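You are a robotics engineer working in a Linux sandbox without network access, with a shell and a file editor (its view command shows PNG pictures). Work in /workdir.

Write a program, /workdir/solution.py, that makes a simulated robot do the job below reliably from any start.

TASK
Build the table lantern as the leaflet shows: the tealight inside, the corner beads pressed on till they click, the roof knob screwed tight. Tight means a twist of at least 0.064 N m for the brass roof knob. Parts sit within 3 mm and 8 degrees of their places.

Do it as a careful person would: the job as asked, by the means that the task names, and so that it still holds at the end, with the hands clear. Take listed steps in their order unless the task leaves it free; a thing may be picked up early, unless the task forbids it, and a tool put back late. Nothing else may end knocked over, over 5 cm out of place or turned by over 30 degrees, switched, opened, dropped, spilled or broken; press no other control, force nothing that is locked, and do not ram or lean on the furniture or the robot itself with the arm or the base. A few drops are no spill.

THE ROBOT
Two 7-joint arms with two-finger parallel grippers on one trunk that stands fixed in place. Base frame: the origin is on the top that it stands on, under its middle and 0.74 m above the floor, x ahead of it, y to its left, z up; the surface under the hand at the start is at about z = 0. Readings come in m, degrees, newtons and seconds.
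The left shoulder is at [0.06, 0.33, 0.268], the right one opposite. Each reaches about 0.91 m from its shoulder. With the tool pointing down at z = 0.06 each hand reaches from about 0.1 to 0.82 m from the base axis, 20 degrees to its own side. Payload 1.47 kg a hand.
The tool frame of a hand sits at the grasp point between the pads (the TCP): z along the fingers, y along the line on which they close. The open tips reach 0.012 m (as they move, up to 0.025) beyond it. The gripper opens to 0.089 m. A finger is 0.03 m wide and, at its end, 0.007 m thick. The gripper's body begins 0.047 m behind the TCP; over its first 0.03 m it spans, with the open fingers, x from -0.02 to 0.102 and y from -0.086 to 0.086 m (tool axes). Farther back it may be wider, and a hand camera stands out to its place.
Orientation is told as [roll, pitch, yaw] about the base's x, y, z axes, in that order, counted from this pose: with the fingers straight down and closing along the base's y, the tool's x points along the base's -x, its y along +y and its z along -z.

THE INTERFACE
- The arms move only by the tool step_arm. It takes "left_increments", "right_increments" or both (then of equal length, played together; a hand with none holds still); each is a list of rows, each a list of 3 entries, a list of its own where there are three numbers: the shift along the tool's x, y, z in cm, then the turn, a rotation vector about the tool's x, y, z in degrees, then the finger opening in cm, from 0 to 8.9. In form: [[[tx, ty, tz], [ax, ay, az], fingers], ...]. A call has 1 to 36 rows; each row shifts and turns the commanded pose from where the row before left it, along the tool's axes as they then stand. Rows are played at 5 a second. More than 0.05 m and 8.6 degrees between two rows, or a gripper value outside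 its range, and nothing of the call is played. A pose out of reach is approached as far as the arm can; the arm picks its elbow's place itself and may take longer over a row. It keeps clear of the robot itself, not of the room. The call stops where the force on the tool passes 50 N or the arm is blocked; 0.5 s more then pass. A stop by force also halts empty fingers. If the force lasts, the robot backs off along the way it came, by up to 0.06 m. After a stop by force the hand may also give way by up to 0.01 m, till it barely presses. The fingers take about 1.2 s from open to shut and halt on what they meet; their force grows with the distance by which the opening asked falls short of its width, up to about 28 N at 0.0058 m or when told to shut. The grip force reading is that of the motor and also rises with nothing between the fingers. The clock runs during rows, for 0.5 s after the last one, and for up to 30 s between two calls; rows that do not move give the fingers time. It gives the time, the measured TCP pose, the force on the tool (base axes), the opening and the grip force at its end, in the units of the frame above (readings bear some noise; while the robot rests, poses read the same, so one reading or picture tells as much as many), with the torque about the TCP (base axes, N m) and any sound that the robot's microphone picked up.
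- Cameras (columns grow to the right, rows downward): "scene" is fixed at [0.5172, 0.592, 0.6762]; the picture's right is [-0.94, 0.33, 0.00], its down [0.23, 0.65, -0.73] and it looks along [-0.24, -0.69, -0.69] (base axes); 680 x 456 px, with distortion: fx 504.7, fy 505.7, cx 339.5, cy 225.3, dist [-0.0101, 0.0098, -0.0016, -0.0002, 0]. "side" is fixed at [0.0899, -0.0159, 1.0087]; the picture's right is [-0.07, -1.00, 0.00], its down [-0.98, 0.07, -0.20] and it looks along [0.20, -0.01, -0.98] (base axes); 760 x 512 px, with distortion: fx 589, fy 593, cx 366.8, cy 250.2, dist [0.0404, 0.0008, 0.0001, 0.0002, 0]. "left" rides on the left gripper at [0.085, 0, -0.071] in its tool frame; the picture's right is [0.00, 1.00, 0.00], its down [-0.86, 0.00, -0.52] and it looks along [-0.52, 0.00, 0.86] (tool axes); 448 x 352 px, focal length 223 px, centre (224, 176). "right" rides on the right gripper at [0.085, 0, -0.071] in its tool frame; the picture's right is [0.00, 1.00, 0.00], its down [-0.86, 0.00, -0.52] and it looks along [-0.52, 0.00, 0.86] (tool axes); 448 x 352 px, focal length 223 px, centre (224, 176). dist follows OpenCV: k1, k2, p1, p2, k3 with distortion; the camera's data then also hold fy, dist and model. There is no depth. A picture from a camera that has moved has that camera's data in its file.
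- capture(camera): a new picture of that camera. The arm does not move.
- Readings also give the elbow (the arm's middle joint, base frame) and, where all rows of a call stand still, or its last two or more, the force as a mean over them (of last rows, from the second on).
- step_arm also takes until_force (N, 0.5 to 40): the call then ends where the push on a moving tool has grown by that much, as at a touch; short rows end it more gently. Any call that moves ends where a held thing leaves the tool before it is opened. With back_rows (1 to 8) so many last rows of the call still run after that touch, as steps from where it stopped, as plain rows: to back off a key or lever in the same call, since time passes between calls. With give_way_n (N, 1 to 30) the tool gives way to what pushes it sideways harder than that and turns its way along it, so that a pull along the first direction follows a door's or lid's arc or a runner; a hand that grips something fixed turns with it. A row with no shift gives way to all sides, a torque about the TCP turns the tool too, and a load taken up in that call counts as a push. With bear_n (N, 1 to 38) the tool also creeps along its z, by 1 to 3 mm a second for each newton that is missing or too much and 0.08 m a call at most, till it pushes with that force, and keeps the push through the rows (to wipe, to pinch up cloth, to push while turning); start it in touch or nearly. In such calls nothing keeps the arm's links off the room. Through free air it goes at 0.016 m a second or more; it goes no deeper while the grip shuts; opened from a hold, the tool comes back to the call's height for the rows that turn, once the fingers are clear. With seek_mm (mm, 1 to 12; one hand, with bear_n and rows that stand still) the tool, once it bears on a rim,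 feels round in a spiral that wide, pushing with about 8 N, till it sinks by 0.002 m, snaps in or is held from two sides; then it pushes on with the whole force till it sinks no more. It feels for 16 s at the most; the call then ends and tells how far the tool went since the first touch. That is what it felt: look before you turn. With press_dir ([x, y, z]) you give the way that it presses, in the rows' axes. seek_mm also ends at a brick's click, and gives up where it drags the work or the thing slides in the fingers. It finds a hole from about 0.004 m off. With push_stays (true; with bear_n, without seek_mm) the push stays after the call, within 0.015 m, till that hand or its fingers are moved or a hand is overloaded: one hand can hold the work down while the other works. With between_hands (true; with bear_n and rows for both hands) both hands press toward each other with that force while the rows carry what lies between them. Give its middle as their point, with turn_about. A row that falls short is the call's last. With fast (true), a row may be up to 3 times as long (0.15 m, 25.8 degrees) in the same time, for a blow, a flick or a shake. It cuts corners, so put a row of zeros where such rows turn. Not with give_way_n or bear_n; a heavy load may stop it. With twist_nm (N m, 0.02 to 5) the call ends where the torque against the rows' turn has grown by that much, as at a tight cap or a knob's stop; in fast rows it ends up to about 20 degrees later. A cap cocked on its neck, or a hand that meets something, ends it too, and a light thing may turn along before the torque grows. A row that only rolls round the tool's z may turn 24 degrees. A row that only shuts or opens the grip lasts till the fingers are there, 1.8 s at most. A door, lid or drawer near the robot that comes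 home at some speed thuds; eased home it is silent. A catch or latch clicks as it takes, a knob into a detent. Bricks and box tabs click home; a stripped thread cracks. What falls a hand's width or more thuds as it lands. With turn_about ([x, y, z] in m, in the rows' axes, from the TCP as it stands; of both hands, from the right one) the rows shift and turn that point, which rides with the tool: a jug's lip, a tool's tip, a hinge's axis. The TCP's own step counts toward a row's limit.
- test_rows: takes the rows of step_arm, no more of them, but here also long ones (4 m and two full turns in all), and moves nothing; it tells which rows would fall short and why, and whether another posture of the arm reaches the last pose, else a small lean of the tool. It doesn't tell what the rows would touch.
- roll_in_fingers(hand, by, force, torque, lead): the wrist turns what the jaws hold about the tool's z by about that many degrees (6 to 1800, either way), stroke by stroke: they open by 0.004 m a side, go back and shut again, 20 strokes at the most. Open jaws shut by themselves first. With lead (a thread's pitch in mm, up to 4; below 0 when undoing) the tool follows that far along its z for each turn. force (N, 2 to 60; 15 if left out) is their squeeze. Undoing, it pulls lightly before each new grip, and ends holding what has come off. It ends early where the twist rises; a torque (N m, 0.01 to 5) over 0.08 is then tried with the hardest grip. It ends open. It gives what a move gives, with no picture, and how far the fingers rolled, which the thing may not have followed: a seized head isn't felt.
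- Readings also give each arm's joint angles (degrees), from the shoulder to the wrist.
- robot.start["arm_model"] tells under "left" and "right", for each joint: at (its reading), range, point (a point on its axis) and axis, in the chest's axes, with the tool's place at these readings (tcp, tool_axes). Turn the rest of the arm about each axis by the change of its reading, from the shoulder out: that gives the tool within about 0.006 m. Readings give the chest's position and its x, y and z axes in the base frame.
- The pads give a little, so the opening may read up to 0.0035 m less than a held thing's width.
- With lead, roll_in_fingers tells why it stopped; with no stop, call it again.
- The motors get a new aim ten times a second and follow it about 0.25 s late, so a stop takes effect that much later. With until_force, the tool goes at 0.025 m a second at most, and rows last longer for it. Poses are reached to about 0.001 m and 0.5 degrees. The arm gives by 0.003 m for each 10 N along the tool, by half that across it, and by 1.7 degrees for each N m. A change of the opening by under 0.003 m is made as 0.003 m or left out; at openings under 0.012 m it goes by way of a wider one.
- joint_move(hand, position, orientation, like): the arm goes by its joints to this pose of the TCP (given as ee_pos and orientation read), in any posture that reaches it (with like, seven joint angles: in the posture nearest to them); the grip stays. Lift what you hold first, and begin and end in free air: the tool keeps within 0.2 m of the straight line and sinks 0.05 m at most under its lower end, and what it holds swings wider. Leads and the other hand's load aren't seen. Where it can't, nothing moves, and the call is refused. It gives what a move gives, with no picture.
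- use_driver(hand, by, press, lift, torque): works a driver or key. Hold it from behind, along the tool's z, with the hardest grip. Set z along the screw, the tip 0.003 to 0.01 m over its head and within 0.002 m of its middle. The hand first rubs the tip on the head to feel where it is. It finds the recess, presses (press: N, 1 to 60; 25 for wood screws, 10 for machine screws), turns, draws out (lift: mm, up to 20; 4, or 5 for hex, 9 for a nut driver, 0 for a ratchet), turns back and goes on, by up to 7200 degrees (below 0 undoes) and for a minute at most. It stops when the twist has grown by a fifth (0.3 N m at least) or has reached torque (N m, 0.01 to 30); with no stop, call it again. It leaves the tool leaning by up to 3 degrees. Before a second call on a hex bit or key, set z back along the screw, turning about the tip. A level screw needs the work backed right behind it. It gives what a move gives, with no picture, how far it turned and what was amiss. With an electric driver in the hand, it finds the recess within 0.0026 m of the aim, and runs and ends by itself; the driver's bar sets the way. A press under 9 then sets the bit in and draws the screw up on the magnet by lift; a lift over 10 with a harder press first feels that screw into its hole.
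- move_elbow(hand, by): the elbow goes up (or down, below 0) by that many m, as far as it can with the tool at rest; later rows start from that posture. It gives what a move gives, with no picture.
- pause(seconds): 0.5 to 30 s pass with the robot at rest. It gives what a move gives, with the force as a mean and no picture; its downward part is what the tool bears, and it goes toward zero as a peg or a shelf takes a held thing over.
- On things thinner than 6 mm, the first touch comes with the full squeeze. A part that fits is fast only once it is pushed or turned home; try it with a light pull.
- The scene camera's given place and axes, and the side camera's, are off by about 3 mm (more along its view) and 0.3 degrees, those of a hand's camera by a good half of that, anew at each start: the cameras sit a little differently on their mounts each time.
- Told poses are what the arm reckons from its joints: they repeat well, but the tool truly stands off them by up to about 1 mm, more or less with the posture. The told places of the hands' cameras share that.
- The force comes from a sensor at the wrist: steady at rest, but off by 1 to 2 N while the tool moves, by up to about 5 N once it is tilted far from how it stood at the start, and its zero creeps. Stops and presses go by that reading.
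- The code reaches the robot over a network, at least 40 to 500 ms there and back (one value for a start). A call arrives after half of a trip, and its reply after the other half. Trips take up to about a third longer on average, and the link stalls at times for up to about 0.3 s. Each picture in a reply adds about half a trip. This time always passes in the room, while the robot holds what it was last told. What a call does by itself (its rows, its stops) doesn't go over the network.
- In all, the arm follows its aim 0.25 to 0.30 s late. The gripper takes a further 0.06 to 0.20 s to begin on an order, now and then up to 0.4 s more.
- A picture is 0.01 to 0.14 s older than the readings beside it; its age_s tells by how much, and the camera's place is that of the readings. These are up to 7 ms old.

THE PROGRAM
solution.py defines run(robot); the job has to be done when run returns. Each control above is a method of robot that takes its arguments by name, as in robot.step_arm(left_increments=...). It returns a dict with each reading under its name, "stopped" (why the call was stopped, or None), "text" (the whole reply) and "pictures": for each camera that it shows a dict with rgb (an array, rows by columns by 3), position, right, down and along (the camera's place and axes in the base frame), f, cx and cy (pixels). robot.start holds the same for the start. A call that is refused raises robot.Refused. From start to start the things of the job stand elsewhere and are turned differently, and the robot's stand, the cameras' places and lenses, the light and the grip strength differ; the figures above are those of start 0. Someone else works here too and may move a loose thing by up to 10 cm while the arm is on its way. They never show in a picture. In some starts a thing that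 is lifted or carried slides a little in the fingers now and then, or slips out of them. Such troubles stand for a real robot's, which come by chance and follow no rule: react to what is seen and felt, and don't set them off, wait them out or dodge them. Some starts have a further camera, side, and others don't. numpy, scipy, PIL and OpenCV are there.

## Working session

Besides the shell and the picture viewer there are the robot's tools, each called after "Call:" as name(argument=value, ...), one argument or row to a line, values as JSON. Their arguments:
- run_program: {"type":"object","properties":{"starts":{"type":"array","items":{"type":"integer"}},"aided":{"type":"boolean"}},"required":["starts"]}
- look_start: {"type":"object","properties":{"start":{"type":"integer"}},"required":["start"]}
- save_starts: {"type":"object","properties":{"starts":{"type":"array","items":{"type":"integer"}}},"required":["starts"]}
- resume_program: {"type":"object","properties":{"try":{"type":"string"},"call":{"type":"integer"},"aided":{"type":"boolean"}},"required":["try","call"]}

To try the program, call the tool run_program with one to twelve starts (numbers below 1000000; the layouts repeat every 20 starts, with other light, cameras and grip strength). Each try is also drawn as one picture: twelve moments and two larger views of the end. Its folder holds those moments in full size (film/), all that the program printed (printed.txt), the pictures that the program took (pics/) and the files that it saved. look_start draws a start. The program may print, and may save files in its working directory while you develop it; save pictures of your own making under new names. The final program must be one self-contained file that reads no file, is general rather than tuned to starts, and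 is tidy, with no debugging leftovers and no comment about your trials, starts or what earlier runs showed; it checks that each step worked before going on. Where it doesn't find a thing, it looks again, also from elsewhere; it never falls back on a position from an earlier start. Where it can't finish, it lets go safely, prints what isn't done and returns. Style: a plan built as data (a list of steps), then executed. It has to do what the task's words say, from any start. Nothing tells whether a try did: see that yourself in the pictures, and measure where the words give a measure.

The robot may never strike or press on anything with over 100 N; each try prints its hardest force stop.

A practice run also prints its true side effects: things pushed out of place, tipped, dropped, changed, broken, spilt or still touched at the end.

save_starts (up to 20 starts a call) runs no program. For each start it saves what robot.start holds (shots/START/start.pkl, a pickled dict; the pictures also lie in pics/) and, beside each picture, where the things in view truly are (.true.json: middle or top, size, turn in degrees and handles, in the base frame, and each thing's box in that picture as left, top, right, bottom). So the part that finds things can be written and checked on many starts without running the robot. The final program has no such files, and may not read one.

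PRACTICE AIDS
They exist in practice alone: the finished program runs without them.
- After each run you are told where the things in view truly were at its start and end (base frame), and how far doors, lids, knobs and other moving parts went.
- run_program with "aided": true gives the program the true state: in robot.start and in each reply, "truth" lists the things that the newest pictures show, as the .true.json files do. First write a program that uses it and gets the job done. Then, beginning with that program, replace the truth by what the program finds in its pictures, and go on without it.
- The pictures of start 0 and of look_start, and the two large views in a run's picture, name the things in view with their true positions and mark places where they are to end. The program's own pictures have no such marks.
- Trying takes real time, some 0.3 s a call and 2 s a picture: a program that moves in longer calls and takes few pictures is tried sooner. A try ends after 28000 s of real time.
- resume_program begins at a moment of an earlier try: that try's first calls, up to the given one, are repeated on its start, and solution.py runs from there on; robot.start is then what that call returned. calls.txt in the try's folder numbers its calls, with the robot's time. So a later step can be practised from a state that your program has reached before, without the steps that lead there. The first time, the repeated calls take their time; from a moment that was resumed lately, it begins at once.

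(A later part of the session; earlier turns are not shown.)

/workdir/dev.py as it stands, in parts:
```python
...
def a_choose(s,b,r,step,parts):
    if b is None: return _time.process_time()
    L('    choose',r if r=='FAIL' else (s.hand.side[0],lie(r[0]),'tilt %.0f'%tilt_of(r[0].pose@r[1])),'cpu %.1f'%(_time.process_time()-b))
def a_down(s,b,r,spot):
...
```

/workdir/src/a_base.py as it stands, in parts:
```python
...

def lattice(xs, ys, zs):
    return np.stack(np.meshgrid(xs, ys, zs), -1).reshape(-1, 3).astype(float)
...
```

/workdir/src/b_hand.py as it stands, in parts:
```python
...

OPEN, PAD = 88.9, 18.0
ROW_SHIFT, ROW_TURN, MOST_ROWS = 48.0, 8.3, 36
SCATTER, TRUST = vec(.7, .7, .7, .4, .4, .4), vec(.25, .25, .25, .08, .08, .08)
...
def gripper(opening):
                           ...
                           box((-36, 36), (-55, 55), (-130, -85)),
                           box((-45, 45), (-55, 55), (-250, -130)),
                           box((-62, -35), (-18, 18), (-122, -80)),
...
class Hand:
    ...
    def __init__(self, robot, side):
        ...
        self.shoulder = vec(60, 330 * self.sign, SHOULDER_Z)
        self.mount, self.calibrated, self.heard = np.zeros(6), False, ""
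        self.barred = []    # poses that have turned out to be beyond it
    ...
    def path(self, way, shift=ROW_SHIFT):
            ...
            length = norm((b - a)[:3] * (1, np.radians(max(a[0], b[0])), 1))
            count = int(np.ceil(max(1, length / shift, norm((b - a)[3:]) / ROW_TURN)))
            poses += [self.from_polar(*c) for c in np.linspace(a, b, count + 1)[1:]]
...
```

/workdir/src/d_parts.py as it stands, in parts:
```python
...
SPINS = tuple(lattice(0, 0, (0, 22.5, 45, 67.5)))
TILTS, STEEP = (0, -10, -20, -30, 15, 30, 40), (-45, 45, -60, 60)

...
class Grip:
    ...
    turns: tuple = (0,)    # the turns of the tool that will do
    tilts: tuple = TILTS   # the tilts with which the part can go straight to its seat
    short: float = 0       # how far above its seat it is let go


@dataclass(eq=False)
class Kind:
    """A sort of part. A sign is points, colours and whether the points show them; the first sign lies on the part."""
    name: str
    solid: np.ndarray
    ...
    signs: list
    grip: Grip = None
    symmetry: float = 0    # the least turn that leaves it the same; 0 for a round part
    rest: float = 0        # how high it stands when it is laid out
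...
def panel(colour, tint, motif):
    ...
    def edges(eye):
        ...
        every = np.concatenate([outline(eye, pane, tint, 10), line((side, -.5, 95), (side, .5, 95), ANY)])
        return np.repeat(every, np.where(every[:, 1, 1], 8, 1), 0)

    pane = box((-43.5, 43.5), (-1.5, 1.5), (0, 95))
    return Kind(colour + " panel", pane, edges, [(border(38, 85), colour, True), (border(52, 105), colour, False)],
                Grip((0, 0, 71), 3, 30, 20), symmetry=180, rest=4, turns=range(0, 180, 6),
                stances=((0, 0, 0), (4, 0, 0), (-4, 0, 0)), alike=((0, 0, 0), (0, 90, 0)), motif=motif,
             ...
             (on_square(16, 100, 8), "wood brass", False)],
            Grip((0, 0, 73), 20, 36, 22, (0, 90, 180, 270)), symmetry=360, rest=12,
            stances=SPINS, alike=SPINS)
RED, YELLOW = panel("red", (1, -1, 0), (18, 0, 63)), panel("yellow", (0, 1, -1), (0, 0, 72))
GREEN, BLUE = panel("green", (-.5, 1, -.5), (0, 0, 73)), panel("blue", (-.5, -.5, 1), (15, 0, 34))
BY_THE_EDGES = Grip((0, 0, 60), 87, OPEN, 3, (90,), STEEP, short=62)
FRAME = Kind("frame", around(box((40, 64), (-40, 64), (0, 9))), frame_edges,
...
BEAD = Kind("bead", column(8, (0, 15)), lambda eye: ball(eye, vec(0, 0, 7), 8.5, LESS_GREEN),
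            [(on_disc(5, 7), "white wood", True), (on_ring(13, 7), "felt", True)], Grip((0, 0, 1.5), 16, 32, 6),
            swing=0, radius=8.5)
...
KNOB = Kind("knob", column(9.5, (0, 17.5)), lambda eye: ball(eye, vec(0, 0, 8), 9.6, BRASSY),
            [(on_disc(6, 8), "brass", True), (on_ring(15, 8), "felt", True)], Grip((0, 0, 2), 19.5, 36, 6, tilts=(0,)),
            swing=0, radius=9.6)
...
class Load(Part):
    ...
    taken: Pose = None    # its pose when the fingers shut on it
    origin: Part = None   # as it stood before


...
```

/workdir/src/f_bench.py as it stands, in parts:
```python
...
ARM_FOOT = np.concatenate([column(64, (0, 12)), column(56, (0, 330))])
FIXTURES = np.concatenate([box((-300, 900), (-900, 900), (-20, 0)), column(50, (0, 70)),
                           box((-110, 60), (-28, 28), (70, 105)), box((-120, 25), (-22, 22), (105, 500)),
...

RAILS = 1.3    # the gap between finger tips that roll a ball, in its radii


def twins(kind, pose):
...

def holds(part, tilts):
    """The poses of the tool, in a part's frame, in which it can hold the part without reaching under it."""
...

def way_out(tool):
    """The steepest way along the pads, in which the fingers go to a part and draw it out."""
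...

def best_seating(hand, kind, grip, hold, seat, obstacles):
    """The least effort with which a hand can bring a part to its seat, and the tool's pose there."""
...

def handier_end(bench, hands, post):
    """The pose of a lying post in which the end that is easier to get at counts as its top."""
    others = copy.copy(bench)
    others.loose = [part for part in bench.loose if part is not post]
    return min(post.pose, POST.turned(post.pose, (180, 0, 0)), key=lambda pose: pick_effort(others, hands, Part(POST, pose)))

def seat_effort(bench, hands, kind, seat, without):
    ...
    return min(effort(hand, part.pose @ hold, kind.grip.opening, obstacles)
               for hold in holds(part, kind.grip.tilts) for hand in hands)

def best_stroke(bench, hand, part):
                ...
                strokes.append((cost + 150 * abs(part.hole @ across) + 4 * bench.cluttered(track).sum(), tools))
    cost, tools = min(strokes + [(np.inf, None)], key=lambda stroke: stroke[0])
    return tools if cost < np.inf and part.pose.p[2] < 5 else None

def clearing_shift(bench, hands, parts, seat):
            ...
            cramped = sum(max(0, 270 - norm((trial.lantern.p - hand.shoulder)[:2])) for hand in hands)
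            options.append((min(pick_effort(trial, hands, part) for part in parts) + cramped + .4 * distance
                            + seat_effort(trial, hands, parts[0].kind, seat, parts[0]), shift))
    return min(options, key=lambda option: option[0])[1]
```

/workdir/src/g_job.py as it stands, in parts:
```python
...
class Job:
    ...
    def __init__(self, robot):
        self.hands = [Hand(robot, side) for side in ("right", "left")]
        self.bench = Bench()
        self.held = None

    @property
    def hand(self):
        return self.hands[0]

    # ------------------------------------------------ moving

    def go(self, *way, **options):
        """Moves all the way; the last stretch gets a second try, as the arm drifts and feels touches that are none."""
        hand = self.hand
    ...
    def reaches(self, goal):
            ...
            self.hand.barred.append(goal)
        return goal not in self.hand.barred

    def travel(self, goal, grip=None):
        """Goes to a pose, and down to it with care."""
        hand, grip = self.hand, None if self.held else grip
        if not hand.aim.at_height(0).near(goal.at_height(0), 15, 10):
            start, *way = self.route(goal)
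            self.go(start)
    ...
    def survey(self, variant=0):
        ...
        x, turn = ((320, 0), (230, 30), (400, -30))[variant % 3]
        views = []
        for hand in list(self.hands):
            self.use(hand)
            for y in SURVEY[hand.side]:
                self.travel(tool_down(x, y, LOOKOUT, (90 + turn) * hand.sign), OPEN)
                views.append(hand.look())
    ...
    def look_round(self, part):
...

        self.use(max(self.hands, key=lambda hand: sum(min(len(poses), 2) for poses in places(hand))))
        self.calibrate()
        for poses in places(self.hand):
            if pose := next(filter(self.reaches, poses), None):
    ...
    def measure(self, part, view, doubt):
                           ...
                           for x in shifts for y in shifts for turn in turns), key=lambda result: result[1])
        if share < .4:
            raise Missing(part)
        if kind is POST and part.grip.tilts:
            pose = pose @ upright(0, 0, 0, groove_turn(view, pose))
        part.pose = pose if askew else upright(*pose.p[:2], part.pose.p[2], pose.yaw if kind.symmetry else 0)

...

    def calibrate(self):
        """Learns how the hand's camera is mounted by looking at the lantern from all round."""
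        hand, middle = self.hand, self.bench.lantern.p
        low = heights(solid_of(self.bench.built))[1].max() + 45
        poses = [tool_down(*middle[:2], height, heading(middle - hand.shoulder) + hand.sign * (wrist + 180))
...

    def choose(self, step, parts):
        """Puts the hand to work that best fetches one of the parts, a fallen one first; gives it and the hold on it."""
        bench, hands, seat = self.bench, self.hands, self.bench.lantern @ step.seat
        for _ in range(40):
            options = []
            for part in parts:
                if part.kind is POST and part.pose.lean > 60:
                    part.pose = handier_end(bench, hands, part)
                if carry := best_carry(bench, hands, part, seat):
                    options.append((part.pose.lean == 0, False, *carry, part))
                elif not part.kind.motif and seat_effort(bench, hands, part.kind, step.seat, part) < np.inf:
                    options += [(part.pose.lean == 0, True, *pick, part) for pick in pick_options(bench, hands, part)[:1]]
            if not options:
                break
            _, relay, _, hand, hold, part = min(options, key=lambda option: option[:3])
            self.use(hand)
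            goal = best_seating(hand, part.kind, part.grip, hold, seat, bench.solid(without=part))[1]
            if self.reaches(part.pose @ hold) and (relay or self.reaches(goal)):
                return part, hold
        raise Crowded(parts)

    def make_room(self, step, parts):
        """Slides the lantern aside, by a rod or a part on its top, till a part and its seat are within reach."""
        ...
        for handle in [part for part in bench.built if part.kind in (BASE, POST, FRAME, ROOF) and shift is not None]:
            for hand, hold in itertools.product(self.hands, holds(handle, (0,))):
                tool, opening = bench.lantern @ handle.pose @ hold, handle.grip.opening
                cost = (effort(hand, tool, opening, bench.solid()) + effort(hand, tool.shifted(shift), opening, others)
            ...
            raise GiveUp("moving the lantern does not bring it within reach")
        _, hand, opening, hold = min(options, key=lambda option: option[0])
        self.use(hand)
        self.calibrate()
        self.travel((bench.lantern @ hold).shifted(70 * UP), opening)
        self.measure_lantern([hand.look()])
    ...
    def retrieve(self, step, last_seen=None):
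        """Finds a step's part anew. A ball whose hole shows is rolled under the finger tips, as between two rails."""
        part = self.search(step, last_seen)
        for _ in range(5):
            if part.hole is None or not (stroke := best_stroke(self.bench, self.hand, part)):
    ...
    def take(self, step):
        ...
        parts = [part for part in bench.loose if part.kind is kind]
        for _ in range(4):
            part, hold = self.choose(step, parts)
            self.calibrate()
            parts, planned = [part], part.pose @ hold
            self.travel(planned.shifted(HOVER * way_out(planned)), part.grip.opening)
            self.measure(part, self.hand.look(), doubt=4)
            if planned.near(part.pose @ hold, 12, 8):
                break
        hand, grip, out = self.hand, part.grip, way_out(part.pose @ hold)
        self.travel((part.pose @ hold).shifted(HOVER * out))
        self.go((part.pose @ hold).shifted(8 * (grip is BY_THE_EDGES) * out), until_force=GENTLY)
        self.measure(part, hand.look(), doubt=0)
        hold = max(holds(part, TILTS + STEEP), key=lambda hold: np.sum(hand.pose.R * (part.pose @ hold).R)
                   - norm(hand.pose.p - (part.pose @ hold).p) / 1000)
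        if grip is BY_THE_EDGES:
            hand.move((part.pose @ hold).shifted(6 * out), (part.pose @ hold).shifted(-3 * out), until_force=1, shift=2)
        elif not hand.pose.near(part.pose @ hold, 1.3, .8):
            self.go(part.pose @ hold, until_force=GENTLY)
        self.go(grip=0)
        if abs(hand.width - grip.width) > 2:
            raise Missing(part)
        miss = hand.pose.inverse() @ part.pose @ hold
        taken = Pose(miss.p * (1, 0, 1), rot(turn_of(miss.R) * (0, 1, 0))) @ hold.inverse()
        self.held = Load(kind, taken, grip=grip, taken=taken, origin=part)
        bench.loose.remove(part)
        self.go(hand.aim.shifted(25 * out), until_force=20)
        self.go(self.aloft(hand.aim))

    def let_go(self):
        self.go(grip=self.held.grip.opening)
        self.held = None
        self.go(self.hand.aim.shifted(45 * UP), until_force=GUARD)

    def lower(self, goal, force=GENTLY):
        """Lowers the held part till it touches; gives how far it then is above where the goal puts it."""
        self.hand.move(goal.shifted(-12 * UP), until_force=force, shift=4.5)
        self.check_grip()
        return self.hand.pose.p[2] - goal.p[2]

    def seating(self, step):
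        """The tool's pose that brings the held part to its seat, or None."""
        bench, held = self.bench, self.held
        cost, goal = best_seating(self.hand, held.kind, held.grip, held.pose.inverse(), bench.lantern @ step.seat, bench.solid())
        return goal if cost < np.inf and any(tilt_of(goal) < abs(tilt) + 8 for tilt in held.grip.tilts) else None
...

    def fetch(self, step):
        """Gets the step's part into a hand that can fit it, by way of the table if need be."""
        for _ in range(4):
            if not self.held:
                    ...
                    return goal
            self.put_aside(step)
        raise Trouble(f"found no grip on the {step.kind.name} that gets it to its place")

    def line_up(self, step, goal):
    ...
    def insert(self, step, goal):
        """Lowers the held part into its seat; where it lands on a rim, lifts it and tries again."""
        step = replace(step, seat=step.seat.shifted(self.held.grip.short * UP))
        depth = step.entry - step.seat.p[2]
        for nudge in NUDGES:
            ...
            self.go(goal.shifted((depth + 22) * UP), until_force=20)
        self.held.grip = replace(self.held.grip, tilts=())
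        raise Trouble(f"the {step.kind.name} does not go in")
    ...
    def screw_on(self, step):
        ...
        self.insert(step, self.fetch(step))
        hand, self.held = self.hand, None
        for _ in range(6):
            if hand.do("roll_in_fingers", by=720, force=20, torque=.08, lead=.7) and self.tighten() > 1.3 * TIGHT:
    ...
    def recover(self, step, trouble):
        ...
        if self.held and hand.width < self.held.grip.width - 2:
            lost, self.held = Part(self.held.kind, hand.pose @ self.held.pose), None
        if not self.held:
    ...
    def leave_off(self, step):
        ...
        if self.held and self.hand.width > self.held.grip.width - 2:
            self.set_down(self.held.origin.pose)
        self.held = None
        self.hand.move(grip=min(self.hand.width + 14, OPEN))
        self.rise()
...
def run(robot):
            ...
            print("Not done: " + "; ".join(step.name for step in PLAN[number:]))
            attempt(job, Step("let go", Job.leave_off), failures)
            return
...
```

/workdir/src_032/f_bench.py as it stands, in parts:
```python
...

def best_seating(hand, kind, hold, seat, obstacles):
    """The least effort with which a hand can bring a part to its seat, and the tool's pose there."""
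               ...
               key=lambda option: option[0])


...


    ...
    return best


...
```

View /workdir/v/a.png

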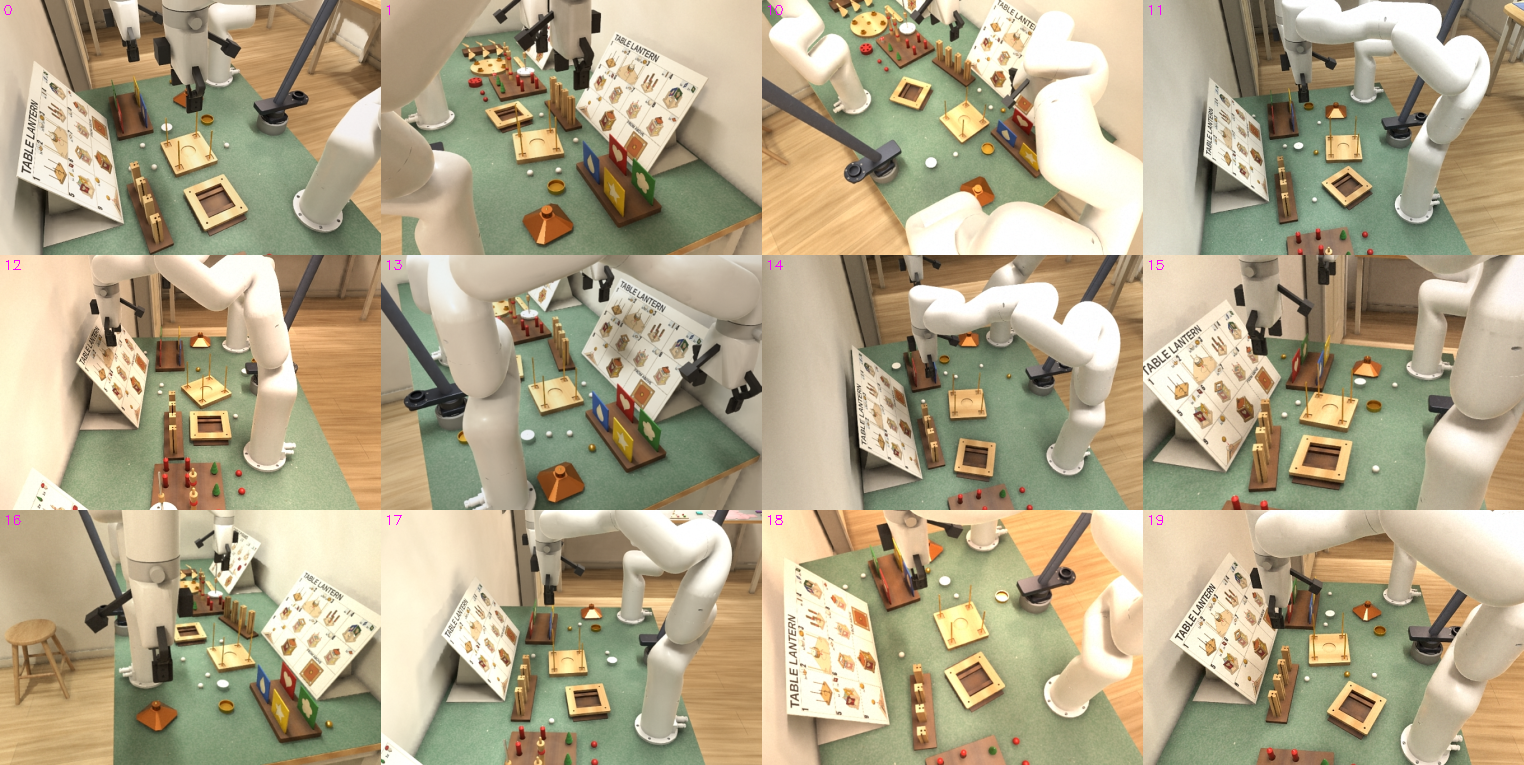

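```bash
cd /workdir && cp -r src src_035 && python - <<'EOF'
from ed import *
# hand
sub(B,"           box((-45, 45), (-55, 55), (-250, -130)),","           box((-45, 45), (-55, 55), (-300, -130)),")
sub(B,"OPEN, PAD = 88.9, 18.0\n","OPEN, PAD, CAMERA = 88.9, 18.0, vec(85, 0, -71)\n")
sub(B,"length / shift, norm((b - a)[3:]) / ROW_TURN)","length / shift, (abs(b[3] - a[3]) + norm((b - a)[4:])) / ROW_TURN)")
sub(B,'''self.mount, self.calibrated, self.heard = np.zeros(6), False, ""''','''self.mount, self.calibrated, self.heard, self.held = np.zeros(6), False, "", None''')
# parts
sub(D,"TILTS, STEEP = (0, -10, -20, -30, 15, 30, 40), (-45, 45, -60, 60)","TILTS, CROSSWISE = (0, -10, -20, -30, 15, 30, 40), (90, -90, 75, -75, 105, -105, 60, -60, 120, -120)")
between(D,"    tilts: tuple = TILTS ","\n\n@dataclass(eq=False)\nclass Kind",'''    tilts: tuple = TILTS
    inset: float = 0       # how much deeper than usual a tilted tool reaches
''')
sub(D,"    grip: Grip = None\n    symmetry","    grip: Grip = None      # the grip in which it is fitted\n    spares: tuple = ()     # the grips in which it can be picked up when it has fallen over\n    symmetry")
sub(D,"Grip((0, 0, 71), 3, 30, 20), symmetry=180","Grip((0, 0, 71), 3, 30, 20), spares, symmetry=180")
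sub(D,"    pane = box((-43.5, 43.5), (-1.5, 1.5), (0, 95))\n","""    pane = box((-43.5, 43.5), (-1.5, 1.5), (0, 95))
    spares = (*(Grip((0, 0, z), 87, OPEN, 3, (90,), CROSSWISE, 1) for z in (6, 32)), Grip((0, 0, 12), 3, 30, 20, (0,), CROSSWISE, -20))
""")
between(D,"BY_THE_EDGES = ","FRAME = ","")
sub(D,"Grip((0, 0, 73), 20, 36, 22, (0, 90, 180, 270)), symmetry=360, rest=12,\n            stances","Grip((0, 0, 73), 20, 36, 22, (0, 90, 180, 270)),\n            tuple(Grip((0, 0, z), 20, 36, 6, (0, 90), CROSSWISE, 6) for z in (6, 34)),\n            symmetry=360, rest=12, stances")
sub(D,"Grip((0, 0, 1.5), 16, 32, 6)","Grip((0, 0, 1.5), 16, 32, 6, inset=4)")
sub(D,"Grip((0, 0, 2), 19.5, 36, 6, tilts=(0,))","Grip((0, 0, 2), 19.5, 36, 6, tilts=(0,), inset=4)")
sub(D,"        return np.repeat(every, np.where(every[:, 1, 1], 8, 1), 0)","        return np.repeat(every, np.where(every[:, 1, 1], 8 if abs(eye[1]) < .4 * norm(eye) else 0, 1), 0)")
between(D,"    @property\n    def grip(self):","    @property\n    def solid","")
sub(D,"    origin: Part = None   # as it stood before\n","    origin: Pose = None   # where it stood before\n    ready: bool = True    # it is held so that it can be fitted\n")
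# bench
sub(F,"box((-300, 900), (-900, 900), (-20, 0)), column(50, (0, 70)),","box((-300, 900), (-900, 900), (-20, 0)), WALL, column(50, (0, 70)),")
sub(F,"FIXTURES = ","WALL = box((730, 760), (-900, 900), (0, 900))\nFIXTURES = ")
between(F,"def holds(part, tilts):","def way_out",'''def holds(part, grip):
    """The poses of the tool, in a part's frame, in which it can hold the part without reaching under it."""
    down = -np.sign(part.pose.R[2]) * (np.arange(3) == np.argmax(abs(part.pose.R[2])))
    ends = np.concatenate([corners(block) for block in fingers(grip.width)])
    for tilt, twin, turn in itertools.product(grip.tilts, twins(part.kind, Pose()), grip.turns):
        aside = 8 + .75 * grip.inset
        rise = (16 - aside) * np.sin(np.radians(abs(tilt))) + grip.inset * np.cos(np.radians(tilt))
        lean = Pose(R=rot((0, tilt, 0))) @ Pose((aside * np.sign(tilt), 0, grip.inset - tip_reach(grip.width)))
        hold = twin @ tool_down(*grip.tips, turn).shifted(rise * UP) @ lean
        yield hold.shifted(down * min(0, 1 + max(part.kind.body @ down) - max(hold.at(ends) @ down)))


def nearest_hold(part, grip, tool):
    seen = part.pose.inverse() @ tool
    return max(holds(part, grip), key=lambda hold: np.sum(seen.R * hold.R) - norm(seen.p - hold.p) / 1000)


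''')
between(F,"def best_seating(","def handier_end",'''def best_seating(hand, kind, hold, seat, obstacles):
    """The least effort with which a hand can bring a part to its seat, and the tool's pose there."""
    return least((effort(hand, twin @ hold, kind.grip.opening, obstacles), twin @ hold) for twin in twins(kind, seat))


def best_meeting(bench, giver, taker, load, seat):
    """The effort, and the poses of both tools, with which a part best changes hands so that it can be fitted."""
    kind, obstacles, options = load.kind, bench.solid(), [(np.inf, None, None)]
    given, body = load.pose.inverse(), gripper(load.grip.opening)
    for hold in holds(Part(kind, Pose()), replace(kind.grip, tilts=(0,))):
        if gap(placed(gripper(kind.grip.opening), hold), placed(body, given)) > 4:
            onward = min(best_seating(taker, kind, hold, seat, obstacles)[0], 300)
            apart = np.cross(UP, given.R[:, 2]) / norm(given.R[:2, 2]) * tilt_of(given)
            for place, yaw, share in itertools.product(MEETING_PLACES, range(0, 360, 20), (.35, .5)):
                pose = Pose(place, rz(yaw) @ rot(share * apart))
                give, take = pose @ given, pose @ hold
                if giver.sign * (take.R - give.R)[1, 2] > .8 * norm((take.R - give.R)[:, 2]):
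                    cost = effort(giver, give, load.grip.opening, obstacles) + effort(taker, take, kind.grip.opening, obstacles)
                    options.append((cost + onward + max(0, 130 - norm((place - bench.lantern.p)[:2])) / 4, give, take))
    return least(options)


def pick_options(bench, hands, part, grips):
    """Effort, hand, grip and hold for each way to pick a part up, the easiest first."""
    obstacles, options = bench.solid(without=part), []
    for grip, (rank, hand) in itertools.product(grips, enumerate(hands)):
        for hold in holds(part, grip):
            tool = part.pose @ hold
            cost = effort(hand, tool, grip.opening, obstacles)
            if cost < np.inf:
                cost += .5 * bench.clutter(tool, grip.opening, 200) + 1.5 * tilt_of(tool) + 12 * rank
                cost += 60 * hidden(tool.at([(0, 0, PAD)]), tool.at(CAMERA), obstacles[1:])[0]
                options.append((cost, hand, grip, hold))
    return sorted(options, key=lambda option: option[0])


def best_carry(bench, hands, part, seat):
    """Effort, hand, grip and hold with which a part best goes straight to its seat."""
    obstacles, best = bench.solid(without=part), (np.inf,)
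    for cost, hand, grip, hold in pick_options(bench, hands, part, [part.kind.grip] * (part.hole is None))[:40]:
        if cost < best[0]:
            best = least([best, (cost + best_seating(hand, part.kind, hold, seat, obstacles)[0], hand, grip, hold)])
    return best


def best_relay(bench, hands, part, seat=None):
    """Effort, hand, grip and hold with which a part is best picked up, to be put down or handed over."""
    kind, best = part.kind, (np.inf,)
    for cost, hand, grip, hold in pick_options(bench, hands, part, (replace(kind.grip, tilts=TILTS), *kind.spares))[:12]:
        if seat and grip in kind.spares and cost < best[0]:
            taker = next(other for other in hands if other is not hand)
            cost += min(best_meeting(bench, hand, taker, Load(kind, hold.inverse(), grip=grip), seat)[0], 500)
        best = least([best, (cost, hand, grip, hold)])
    return best


''')
sub(F,"def handier_end(bench, hands, post):\n    \"\"\"The pose of a lying post in which the end that is easier to get at counts as its top.\"\"\"","def handier_end(bench, hands, post):\n    \"\"\"Either end of a lying post can count as its top; gives the pose in which it is easier to pick up.\"\"\"")
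sub(F,"key=lambda pose: pick_effort(others, hands, Part(POST, pose)))","key=lambda pose: best_relay(others, hands, Part(POST, pose))[0])")
sub(F,"for hold in holds(part, kind.grip.tilts) for hand","for hold in holds(part, kind.grip) for hand")
sub(F,"min(pick_effort(trial, hands, part) for part in parts)","min(best_relay(trial, hands, part)[0] for part in parts)")
sub(F,"    return min(options, key=lambda option: option[0])[1]","    return least(options)[1]")
sub(F,"min(strokes + [(np.inf, None)], key=lambda stroke: stroke[0])","least([(np.inf, None)] + strokes)")
sub(F,"return tools if cost < np.inf and part.pose.p[2] < 5 else None","return tools if part.pose.p[2] < 5 else None")
sub(F,"    cost, tools = least","    _, tools = least")
sub(F,"in its radii\n","in its radii\nMEETING_PLACES = lattice((280, 400), (-130, 0, 130), 230)\n")
sub(A,"def lattice(",'''def least(options):
    """The option whose first entry, its cost, is the least."""
    return min(options, key=lambda option: option[0])


def lattice(''')
# job
sub(G,'''        self.bench = Bench()
        self.held = None
''','''        self.bench = Bench()
''')
sub(G,'''        return self.hands[0]
''','''        return self.hands[0]

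    @property
    def held(self):
        return self.hand.held
''')
sub(G,"        self.calibrate()\n        for poses in places","        for poses in places")
sub(G,'''        if share < .4:
            raise Missing(part)
        if kind is POST and part.grip.tilts:''','''        if share < .4:
            if hidden(part.pose.at(kind.body), view.camera.p, blinds).mean() > .6:
                return
            raise Missing(part)
        if kind is POST and pose.inverse().at(view.camera.p)[2] > 150:''')
sub(G,'''    def calibrate(self):
        """Learns how the hand's camera is mounted by looking at the lantern from all round."""
        hand, middle = self.hand, self.bench.lantern.p
''','''    def calibrate(self, hand):
        """Learns how a hand's camera is mounted by looking at the lantern from all round."""
        middle = self.bench.lantern.p
''')
sub(G,"        views = []\n        for pose in poses:","        self.use(hand)\n        views = []\n        for pose in poses:")
between(G,"    def choose(self","    def make_room",'''    def choose(self, step, parts):
        """Puts the hand to work that best fetches one of the parts, a fallen one first; gives it, the grip and the hold."""
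        bench, hands, seat = self.bench, self.hands, self.bench.lantern @ step.seat
        for _ in range(40):
            options = []
            for part in parts:
                if part.kind is POST and part.pose.lean > 60:
                    part.pose = handier_end(bench, hands, part)
                ways = [(*best_carry(bench, hands, part, seat), False)]
                if ways[0][0] > 60 * (part.pose.lean > 45 or np.inf) - 1 and seat_effort(bench, hands, part.kind, step.seat, part) < np.inf:
                    ways.append((*best_relay(bench, hands, part, seat), True))
                options += [((part.pose.lean == 0, way[-1], way[0]), part, *way[1:]) for way in [least(ways)] if way[0] < np.inf]
            if not options:
                break
            _, part, hand, grip, hold, relay = least(options)
            self.use(hand)
            goal = best_seating(hand, part.kind, hold, seat, bench.solid(without=part))[1]
            if self.reaches(part.pose @ hold) and (relay or self.reaches(goal)):
                return part, grip, hold
        raise Crowded(parts)

''')
between(G,"                ways = [(*best_carry","            if not options:\n                break",'''                cost, *way = best_carry(bench, hands, part, seat)
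                relay = cost == np.inf or part.pose.lean > 60
                if relay and seat_effort(bench, hands, part.kind, step.seat, part) < np.inf:
                    cost, *way = best_relay(bench, hands, part, seat)
                options += [((part.pose.lean == 0, relay, cost), part, *way)] if cost < np.inf else []
''')
sub(G,"            _, part, hand, grip, hold, relay = least(options)","            (_, relay, _), part, hand, grip, hold = least(options)")
sub(G,"holds(handle, (0,))","holds(handle, replace(handle.kind.grip, tilts=(0,)))")
sub(G,"handle.grip.opening","handle.kind.grip.opening")
sub(G,'''min(options, key=lambda option: option[0])
        self.use(hand)
        self.calibrate()
''','''least(options)
        self.use(hand)
        self.calibrate(hand)
''')
sub(G,"        part = self.search(step, last_seen)\n","        for hand in list(self.hands):\n            self.calibrate(hand)\n        part = self.search(step, last_seen)\n")
between(G,"        for _ in range(4):\n            part, hold = self.choose","    def lower(",'''        for _ in range(4):
            part, grip, hold = self.choose(step, parts)
            self.calibrate(self.hand)
            parts, tool = [part], part.pose @ hold
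            self.hover(part, grip, tool)
            if tool.near(part.pose @ hold, 12, 8):
                break
        self.grasp(part, grip, tool)
        bench.loose.remove(part)
        self.go(self.hand.aim.shifted(25 * way_out(tool)), until_force=20)
        self.go(self.aloft(self.hand.aim))

    @contextlib.contextmanager
    def heading_for(self, tool):
        """If the hand meets something on its way to a pose, that pose is left out of all plans."""
        self.hand.barred.append(tool)
        yield
        self.hand.barred.remove(tool)

    def hover(self, part, grip, tool):
        with self.heading_for(tool):
            self.travel(tool.shifted(HOVER * way_out(tool)), grip.opening)
        self.measure(part, self.hand.look(), doubt=4)

    def grasp(self, part, grip, tool):
        """Goes down to a part, takes a last look and shuts the fingers on it."""
        hand, out, by_edges = self.hand, way_out(tool), grip.opening == OPEN
        tool = part.pose @ nearest_hold(part, grip, tool)
        with self.heading_for(tool):
            self.travel(tool.shifted(HOVER * out))
            self.go(tool.shifted(8 * by_edges * out), until_force=GENTLY)
        self.measure(part, hand.look(), doubt=0)
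        hold = nearest_hold(part, grip, tool)
        tool = part.pose @ hold
        if by_edges:
            hand.move(tool.shifted(6 * out), tool.shifted(-3 * out), until_force=1.5, shift=2)
        elif not hand.pose.near(tool, 1.3, .8):
            self.go(tool, until_force=GENTLY)
        hand.move(grip=0)
        if abs(hand.width - grip.width) > 2:
            raise Missing(part)
        miss = hand.pose.inverse() @ tool
        taken = Pose(miss.p * (1, 0, 1), rot(turn_of(miss.R) * (0, 1, 0))) @ hold.inverse()
        hand.held = Load(part.kind, taken, None, grip, taken, part.pose, grip == part.kind.grip and part.hole is None)

    def let_go(self, back=45 * UP):
        self.hand.held = None
        self.go(grip=self.hand.width + 17)
        self.go(self.hand.aim.shifted(back), until_force=GUARD)

    def hand_over(self, step):
        """Has the other hand take the held part in the grip in which it is fitted; tells whether that can be done."""
        (giver, taker), load = self.hands, self.held
        while True:
            cost, give, take = best_meeting(self.bench, giver, taker, load, self.bench.lantern @ step.seat)
            if cost == np.inf:
                return False
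            if not taker.reaches([take]):
                taker.barred.append(take)
            elif self.reaches(give):
                break
        self.travel(give)
        part = Part(load.kind, giver.pose @ load.pose)
        self.hands.reverse()
        try:
            self.hover(part, load.kind.grip, take)
            self.grasp(part, load.kind.grip, take)
            self.hands.reverse()
        finally:
            self.let_go(-90 * self.hand.aim.R[:, 2])
            self.use(self.hands[1])
        return True

''')
between(G,"        cost, goal = best_seating(self.hand, held.kind","    def fetch(",'''        cost, goal = best_seating(self.hand, held.kind, held.pose.inverse(), bench.lantern @ step.seat, bench.solid())
        return goal if cost < np.inf and held.ready else None

    def set_down(self, spot):
        """Puts the held part down at a pose."""
        self.travel((spot @ self.held.pose.inverse()).shifted(30 * UP))
        self.measure_held(self.hand.look())
        goal = spot @ self.held.pose.inverse()
        self.travel(goal.shifted(15 * UP))
        self.lower(goal)
        self.bench.loose.append(Part(self.held.kind, spot))
        self.let_go()

    def put_aside(self, step):
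        """Puts the held part where it can be taken up again for its step; a panel goes back into its slot."""
        bench, held, stance, options = self.bench, self.held, Pose(), []
        if held.kind.motif and held.origin.lean < 15:
            return self.set_down(held.origin)
        if held.grip in held.kind.spares:
            stance = min((held.kind.turned(Pose(-held.kind.middle), turn) for turn in on_ring(90, 0, 4)),
                         key=lambda pose: tilt_of(pose @ held.pose.inverse()))
        body = stance.at(held.kind.body)
        stance, radius = stance.shifted((1.5 - body[:, 2].min()) * UP), np.linalg.norm(body[:, :2], axis=1).max()
        for spot, room in bench.free_spots()[:150:3]:
            cost, there = least((effort(self.hand, there @ stance @ held.pose.inverse(), held.grip.opening, bench.solid()),
                                 there @ stance) for there in twins(BEAD, Pose(spot)))
            if room > min(radius + 12, 55) and cost < 30 and len(options) < 5 and self.reaches(there @ held.pose.inverse()):
                carry = best_carry(bench, self.hands, Part(held.kind, there), bench.lantern @ step.seat)
                options.append((cost + min(carry[0], 500), there))
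        if not options:
            raise GiveUp(f"there is no room to put the {held.kind.name} down")
        self.set_down(least(options)[1])

''')
sub(G,'''                    return goal
            self.put_aside(step)
''','''                    return goal
            held = self.held
            if not (held.grip in held.kind.spares and self.hand_over(step)):
                self.put_aside(step)
                if not held.ready:
                    self.retrieve(step, self.bench.loose.pop().pose.p)
''')
sub(G,"by way of the table if need be.\"\"\"\n        for _ in range(4):","by way of the other hand or the table if need be.\"\"\"\n        for _ in range(5):")
sub(G,"        step = replace(step, seat=step.seat.shifted(self.held.grip.short * UP))\n","")
sub(G,"self.held.grip = replace(self.held.grip, tilts=())","self.held.ready = False")
sub(G,"        hand, self.held = self.hand, None\n","        hand, self.hand.held = self.hand, None\n")
sub(G,"lost, self.held = Part(","lost, hand.held = Part(")
sub(G,'''            self.set_down(self.held.origin.pose)
        self.held = None
''','''            self.put_aside(step)
        self.hand.held = None
''')
sub(G,'attempt(job, Step("let go", Job.leave_off), failures)','attempt(job, replace(step, name="let go", action=Job.leave_off), failures)')
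sub('/workdir/x4.py',"attempt(job,Step('let go',Job.leave_off),failures)","attempt(job,replace(step,name='let go',action=Job.leave_off),failures)")
sub('/workdir/dev.py',"'tilt %.0f'%tilt_of(r[0].pose@r[1]))","'tilt %.0f/%.0f w%.0f'%(tilt_of(r[0].pose@r[2]),tilt_of(r[2]),r[1].width))")
EOF
./mk.sh; grep -n "part\.grip\|STEEP\|\.short\|pick_effort\|self.held =" src/*.py
cat > mkloc.py <<'EOF'
# dataset of locate chains: mkloc.py RUN -> loc_RUN.pkl
from dbg import *
import sys,re
out=[]
for d in sorted(glob.glob('runs/%s_*'%sys.argv[1])):
    R=recs(d[5:]);looks=[];step=None;far=None
    for l in open(d+'/log.txt'):
        w=l.split()
        if len(w)<3: continue
        if w[1]=='==': step=' '.join(w[2:])
        if w[1]=='look': looks.append(int(w[2]))
        if w[1]=='locate':
            idx=looks[-int(w[2]):];high=R[idx[0]]['tool'][0][2]>300
            if high: far=dict(run=d[5:],step=step,far=idx,close=None,t=w[0]);out.append(far)
            elif far: far['close']=idx
pickle.dump(out,open('loc_%s.pkl'%sys.argv[1],'wb'));print(len(out))
EOF
python mkloc.py 035
cat > t38.py <<'EOF'
from dbg import *
import sys
cache={}
def R_(run):
    if run not in cache: cache.clear();cache[run]=recs(run)
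    return cache[run]
def views(R,idx):
    H={};return [rview(R[i],H.setdefault(R[i]['side'],FH(R[i]['mount']))) for i in idx]
def err(p,T):
    if not p: return 'None'
    if not T: return '? %s'%p.pose.at(p.kind.middle).round()
    x=min(T,key=lambda x:norm(1000*vec(*x['centre'])-p.pose.at(p.kind.middle)));t=x.get('tilt',0)
    return 'd%3.0f lean %3.0f/%3.0f'%(norm(1000*vec(*x['centre'])-p.pose.at(p.kind.middle)),p.pose.lean,t)
def cases(runs,pat):
  for run in runs.split(','):
    for c in pickle.load(open(f'loc_{run}.pkl','rb')):
        step=next(s for s in PLAN if s.name==c['step']);k=step.kind
        if not any(p in k.name for p in pat.split(',')): continue
        R=R_(c['run']);b,_=rbench(R[c['far'][0]])
        T=[x for i in c['far']+(c['close'] or []) for x in R[i]['truth'] if k.name.split()[0] in x['name'].split()]
        yield c,step,k,R,b,T
if __name__=='__main__':
  for c,step,k,R,b,T in cases(*sys.argv[1:3]):
        t0=time.time();p=b.locate(k,views(R,c['far']),[b.lantern@step.seat],.35);s=err(p,T)
        if p and c['close']: s+=' | '+err(b.locate(k,views(R,c['close']),[p.pose],.5),T)
        print(c['run'][:3]+c['run'][9:],c['t'],k.name[:6],len(c['far']),s,flush=True)
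EOF
export OMP_NUM_THREADS=1; python t38.py 035 panel > /tmp/a0.txt 2>&1 & python t38.py 035 post,frame,roof > /tmp/a1.txt 2>&1; wait; paste /tmp/a0.txt /tmp/a1.txt
```

```text
src/b_hand.py:51:        self.mount, self.calibrated, self.heard, self.held = np.zeros(6), False, "", None
95
0350 271 blue p 2 d  1 lean  69/ 70 | d  1 lean  70/ 70	0350 861 frame 2 d  1 lean   0/  0 | d  1 lean   0/  0
0350 428 green  2 None	0351 210 post 2 d  1 lean   0/  0 | d  1 lean   0/  0
0350 459 green  5 d 48 lean   4/ 81 | d  1 lean  81/ 81	0351 345 post 2 d287 lean  58/107 | d  5 lean  69/107
0350 566 yellow 2 d 17 lean  89/ 90 | d  1 lean  91/ 90	0351 478 post 2 d  2 lean  90/ 90 | d  1 lean  90/ 90
0350 620 yellow 5 d 65 lean  89/ 90 | d  1 lean  89/ 90	0351 834 post 2 d  6 lean  79/102 | d  2 lean  78/102
0350 733 red pa 2 d 14 lean  72/ 85 | d  1 lean  85/ 85	0352 503 post 2 d 11 lean  89/ 90 | d  1 lean  90/ 90
0356 284 blue p 2 d  1 lean  93/ 90 | d  1 lean  90/ 90	0352 690 post 2 d  1 lean   0/  0 | d  2 lean   0/  0
0356 440 green  2 d 13 lean 112/ 42 | d  1 lean  42/ 42	0352 814 post 2 d  1 lean   0/  0 | d  2 lean   0/  0
0356 510 green  5 d 33 lean   0/ 42 | None	0352 936 post 2 d  1 lean   0/  0 | d  1 lean   0/  0
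0356 629 yellow 2 d  2 lean   6/  6 | d  2 lean   6/  6	0353 153 post 2 d  2 lean  83/ 98 | d  1 lean  83/ 98
0356 735 red pa 2 d  2 lean   4/  6 | d  1 lean   6/  6	0353 321 post 2 d  1 lean   0/  0 | d  1 lean   0/  0
0356 804 red pa 2 d  3 lean  60/ 57 | d  1 lean  57/ 57	0353 432 post 2 d  1 lean   0/  0 | d  1 lean   0/  0
0357 331 blue p 2 d  1 lean   6/  6 | d  2 lean   6/  6	0353 537 post 2 d  4 lean  87/ 96 | d  1 lean  84/ 96
0357 447 green  2 None	0354 350 frame 2 d  1 lean   8/  8 | d  1 lean   8/  8
0357 482 green  5 None	0354 1519 roof 2 d  1 lean   0/  0 | d  1 lean   0/  0
0357 514 green  5 d 48 lean  97/ 90 | None	0355 116 post 2 d  1 lean   0/  0 | d  1 lean   0/  0
0357 572 green  2 d201 lean 124/ 90 | None	0355 418 frame 2 d  1 lean  10/ 10 | d  1 lean  10/ 10
0357 686 yellow 2 d  2 lean  52/ 52 | d  1 lean  51/ 52	0355 2138 roof 2 d  1 lean   0/  0 | d  1 lean   0/  0
0357 845 yellow 5 d 25 lean   3/ 42 | None	0356 1189 frame 2 d  0 lean   8/  8 | d  1 lean   8/  8
0357 911 yellow 5 d 23 lean   5/ 42 | d  9 lean  89/ 42	0357 1216 frame 2 d  2 lean   0/  0 | d  1 lean   0/  0
0357 986 yellow 5 d 17 lean   4/ 42 | None	0358 282 frame 2 d  1 lean   0/  0 | d  1 lean   0/  0
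0357 1069 red pa 2 d  1 lean  99/ 98 | d  1 lean  98/ 98	0358 2310 roof 2 d  2 lean   0/  0 | d  1 lean   0/  0
```

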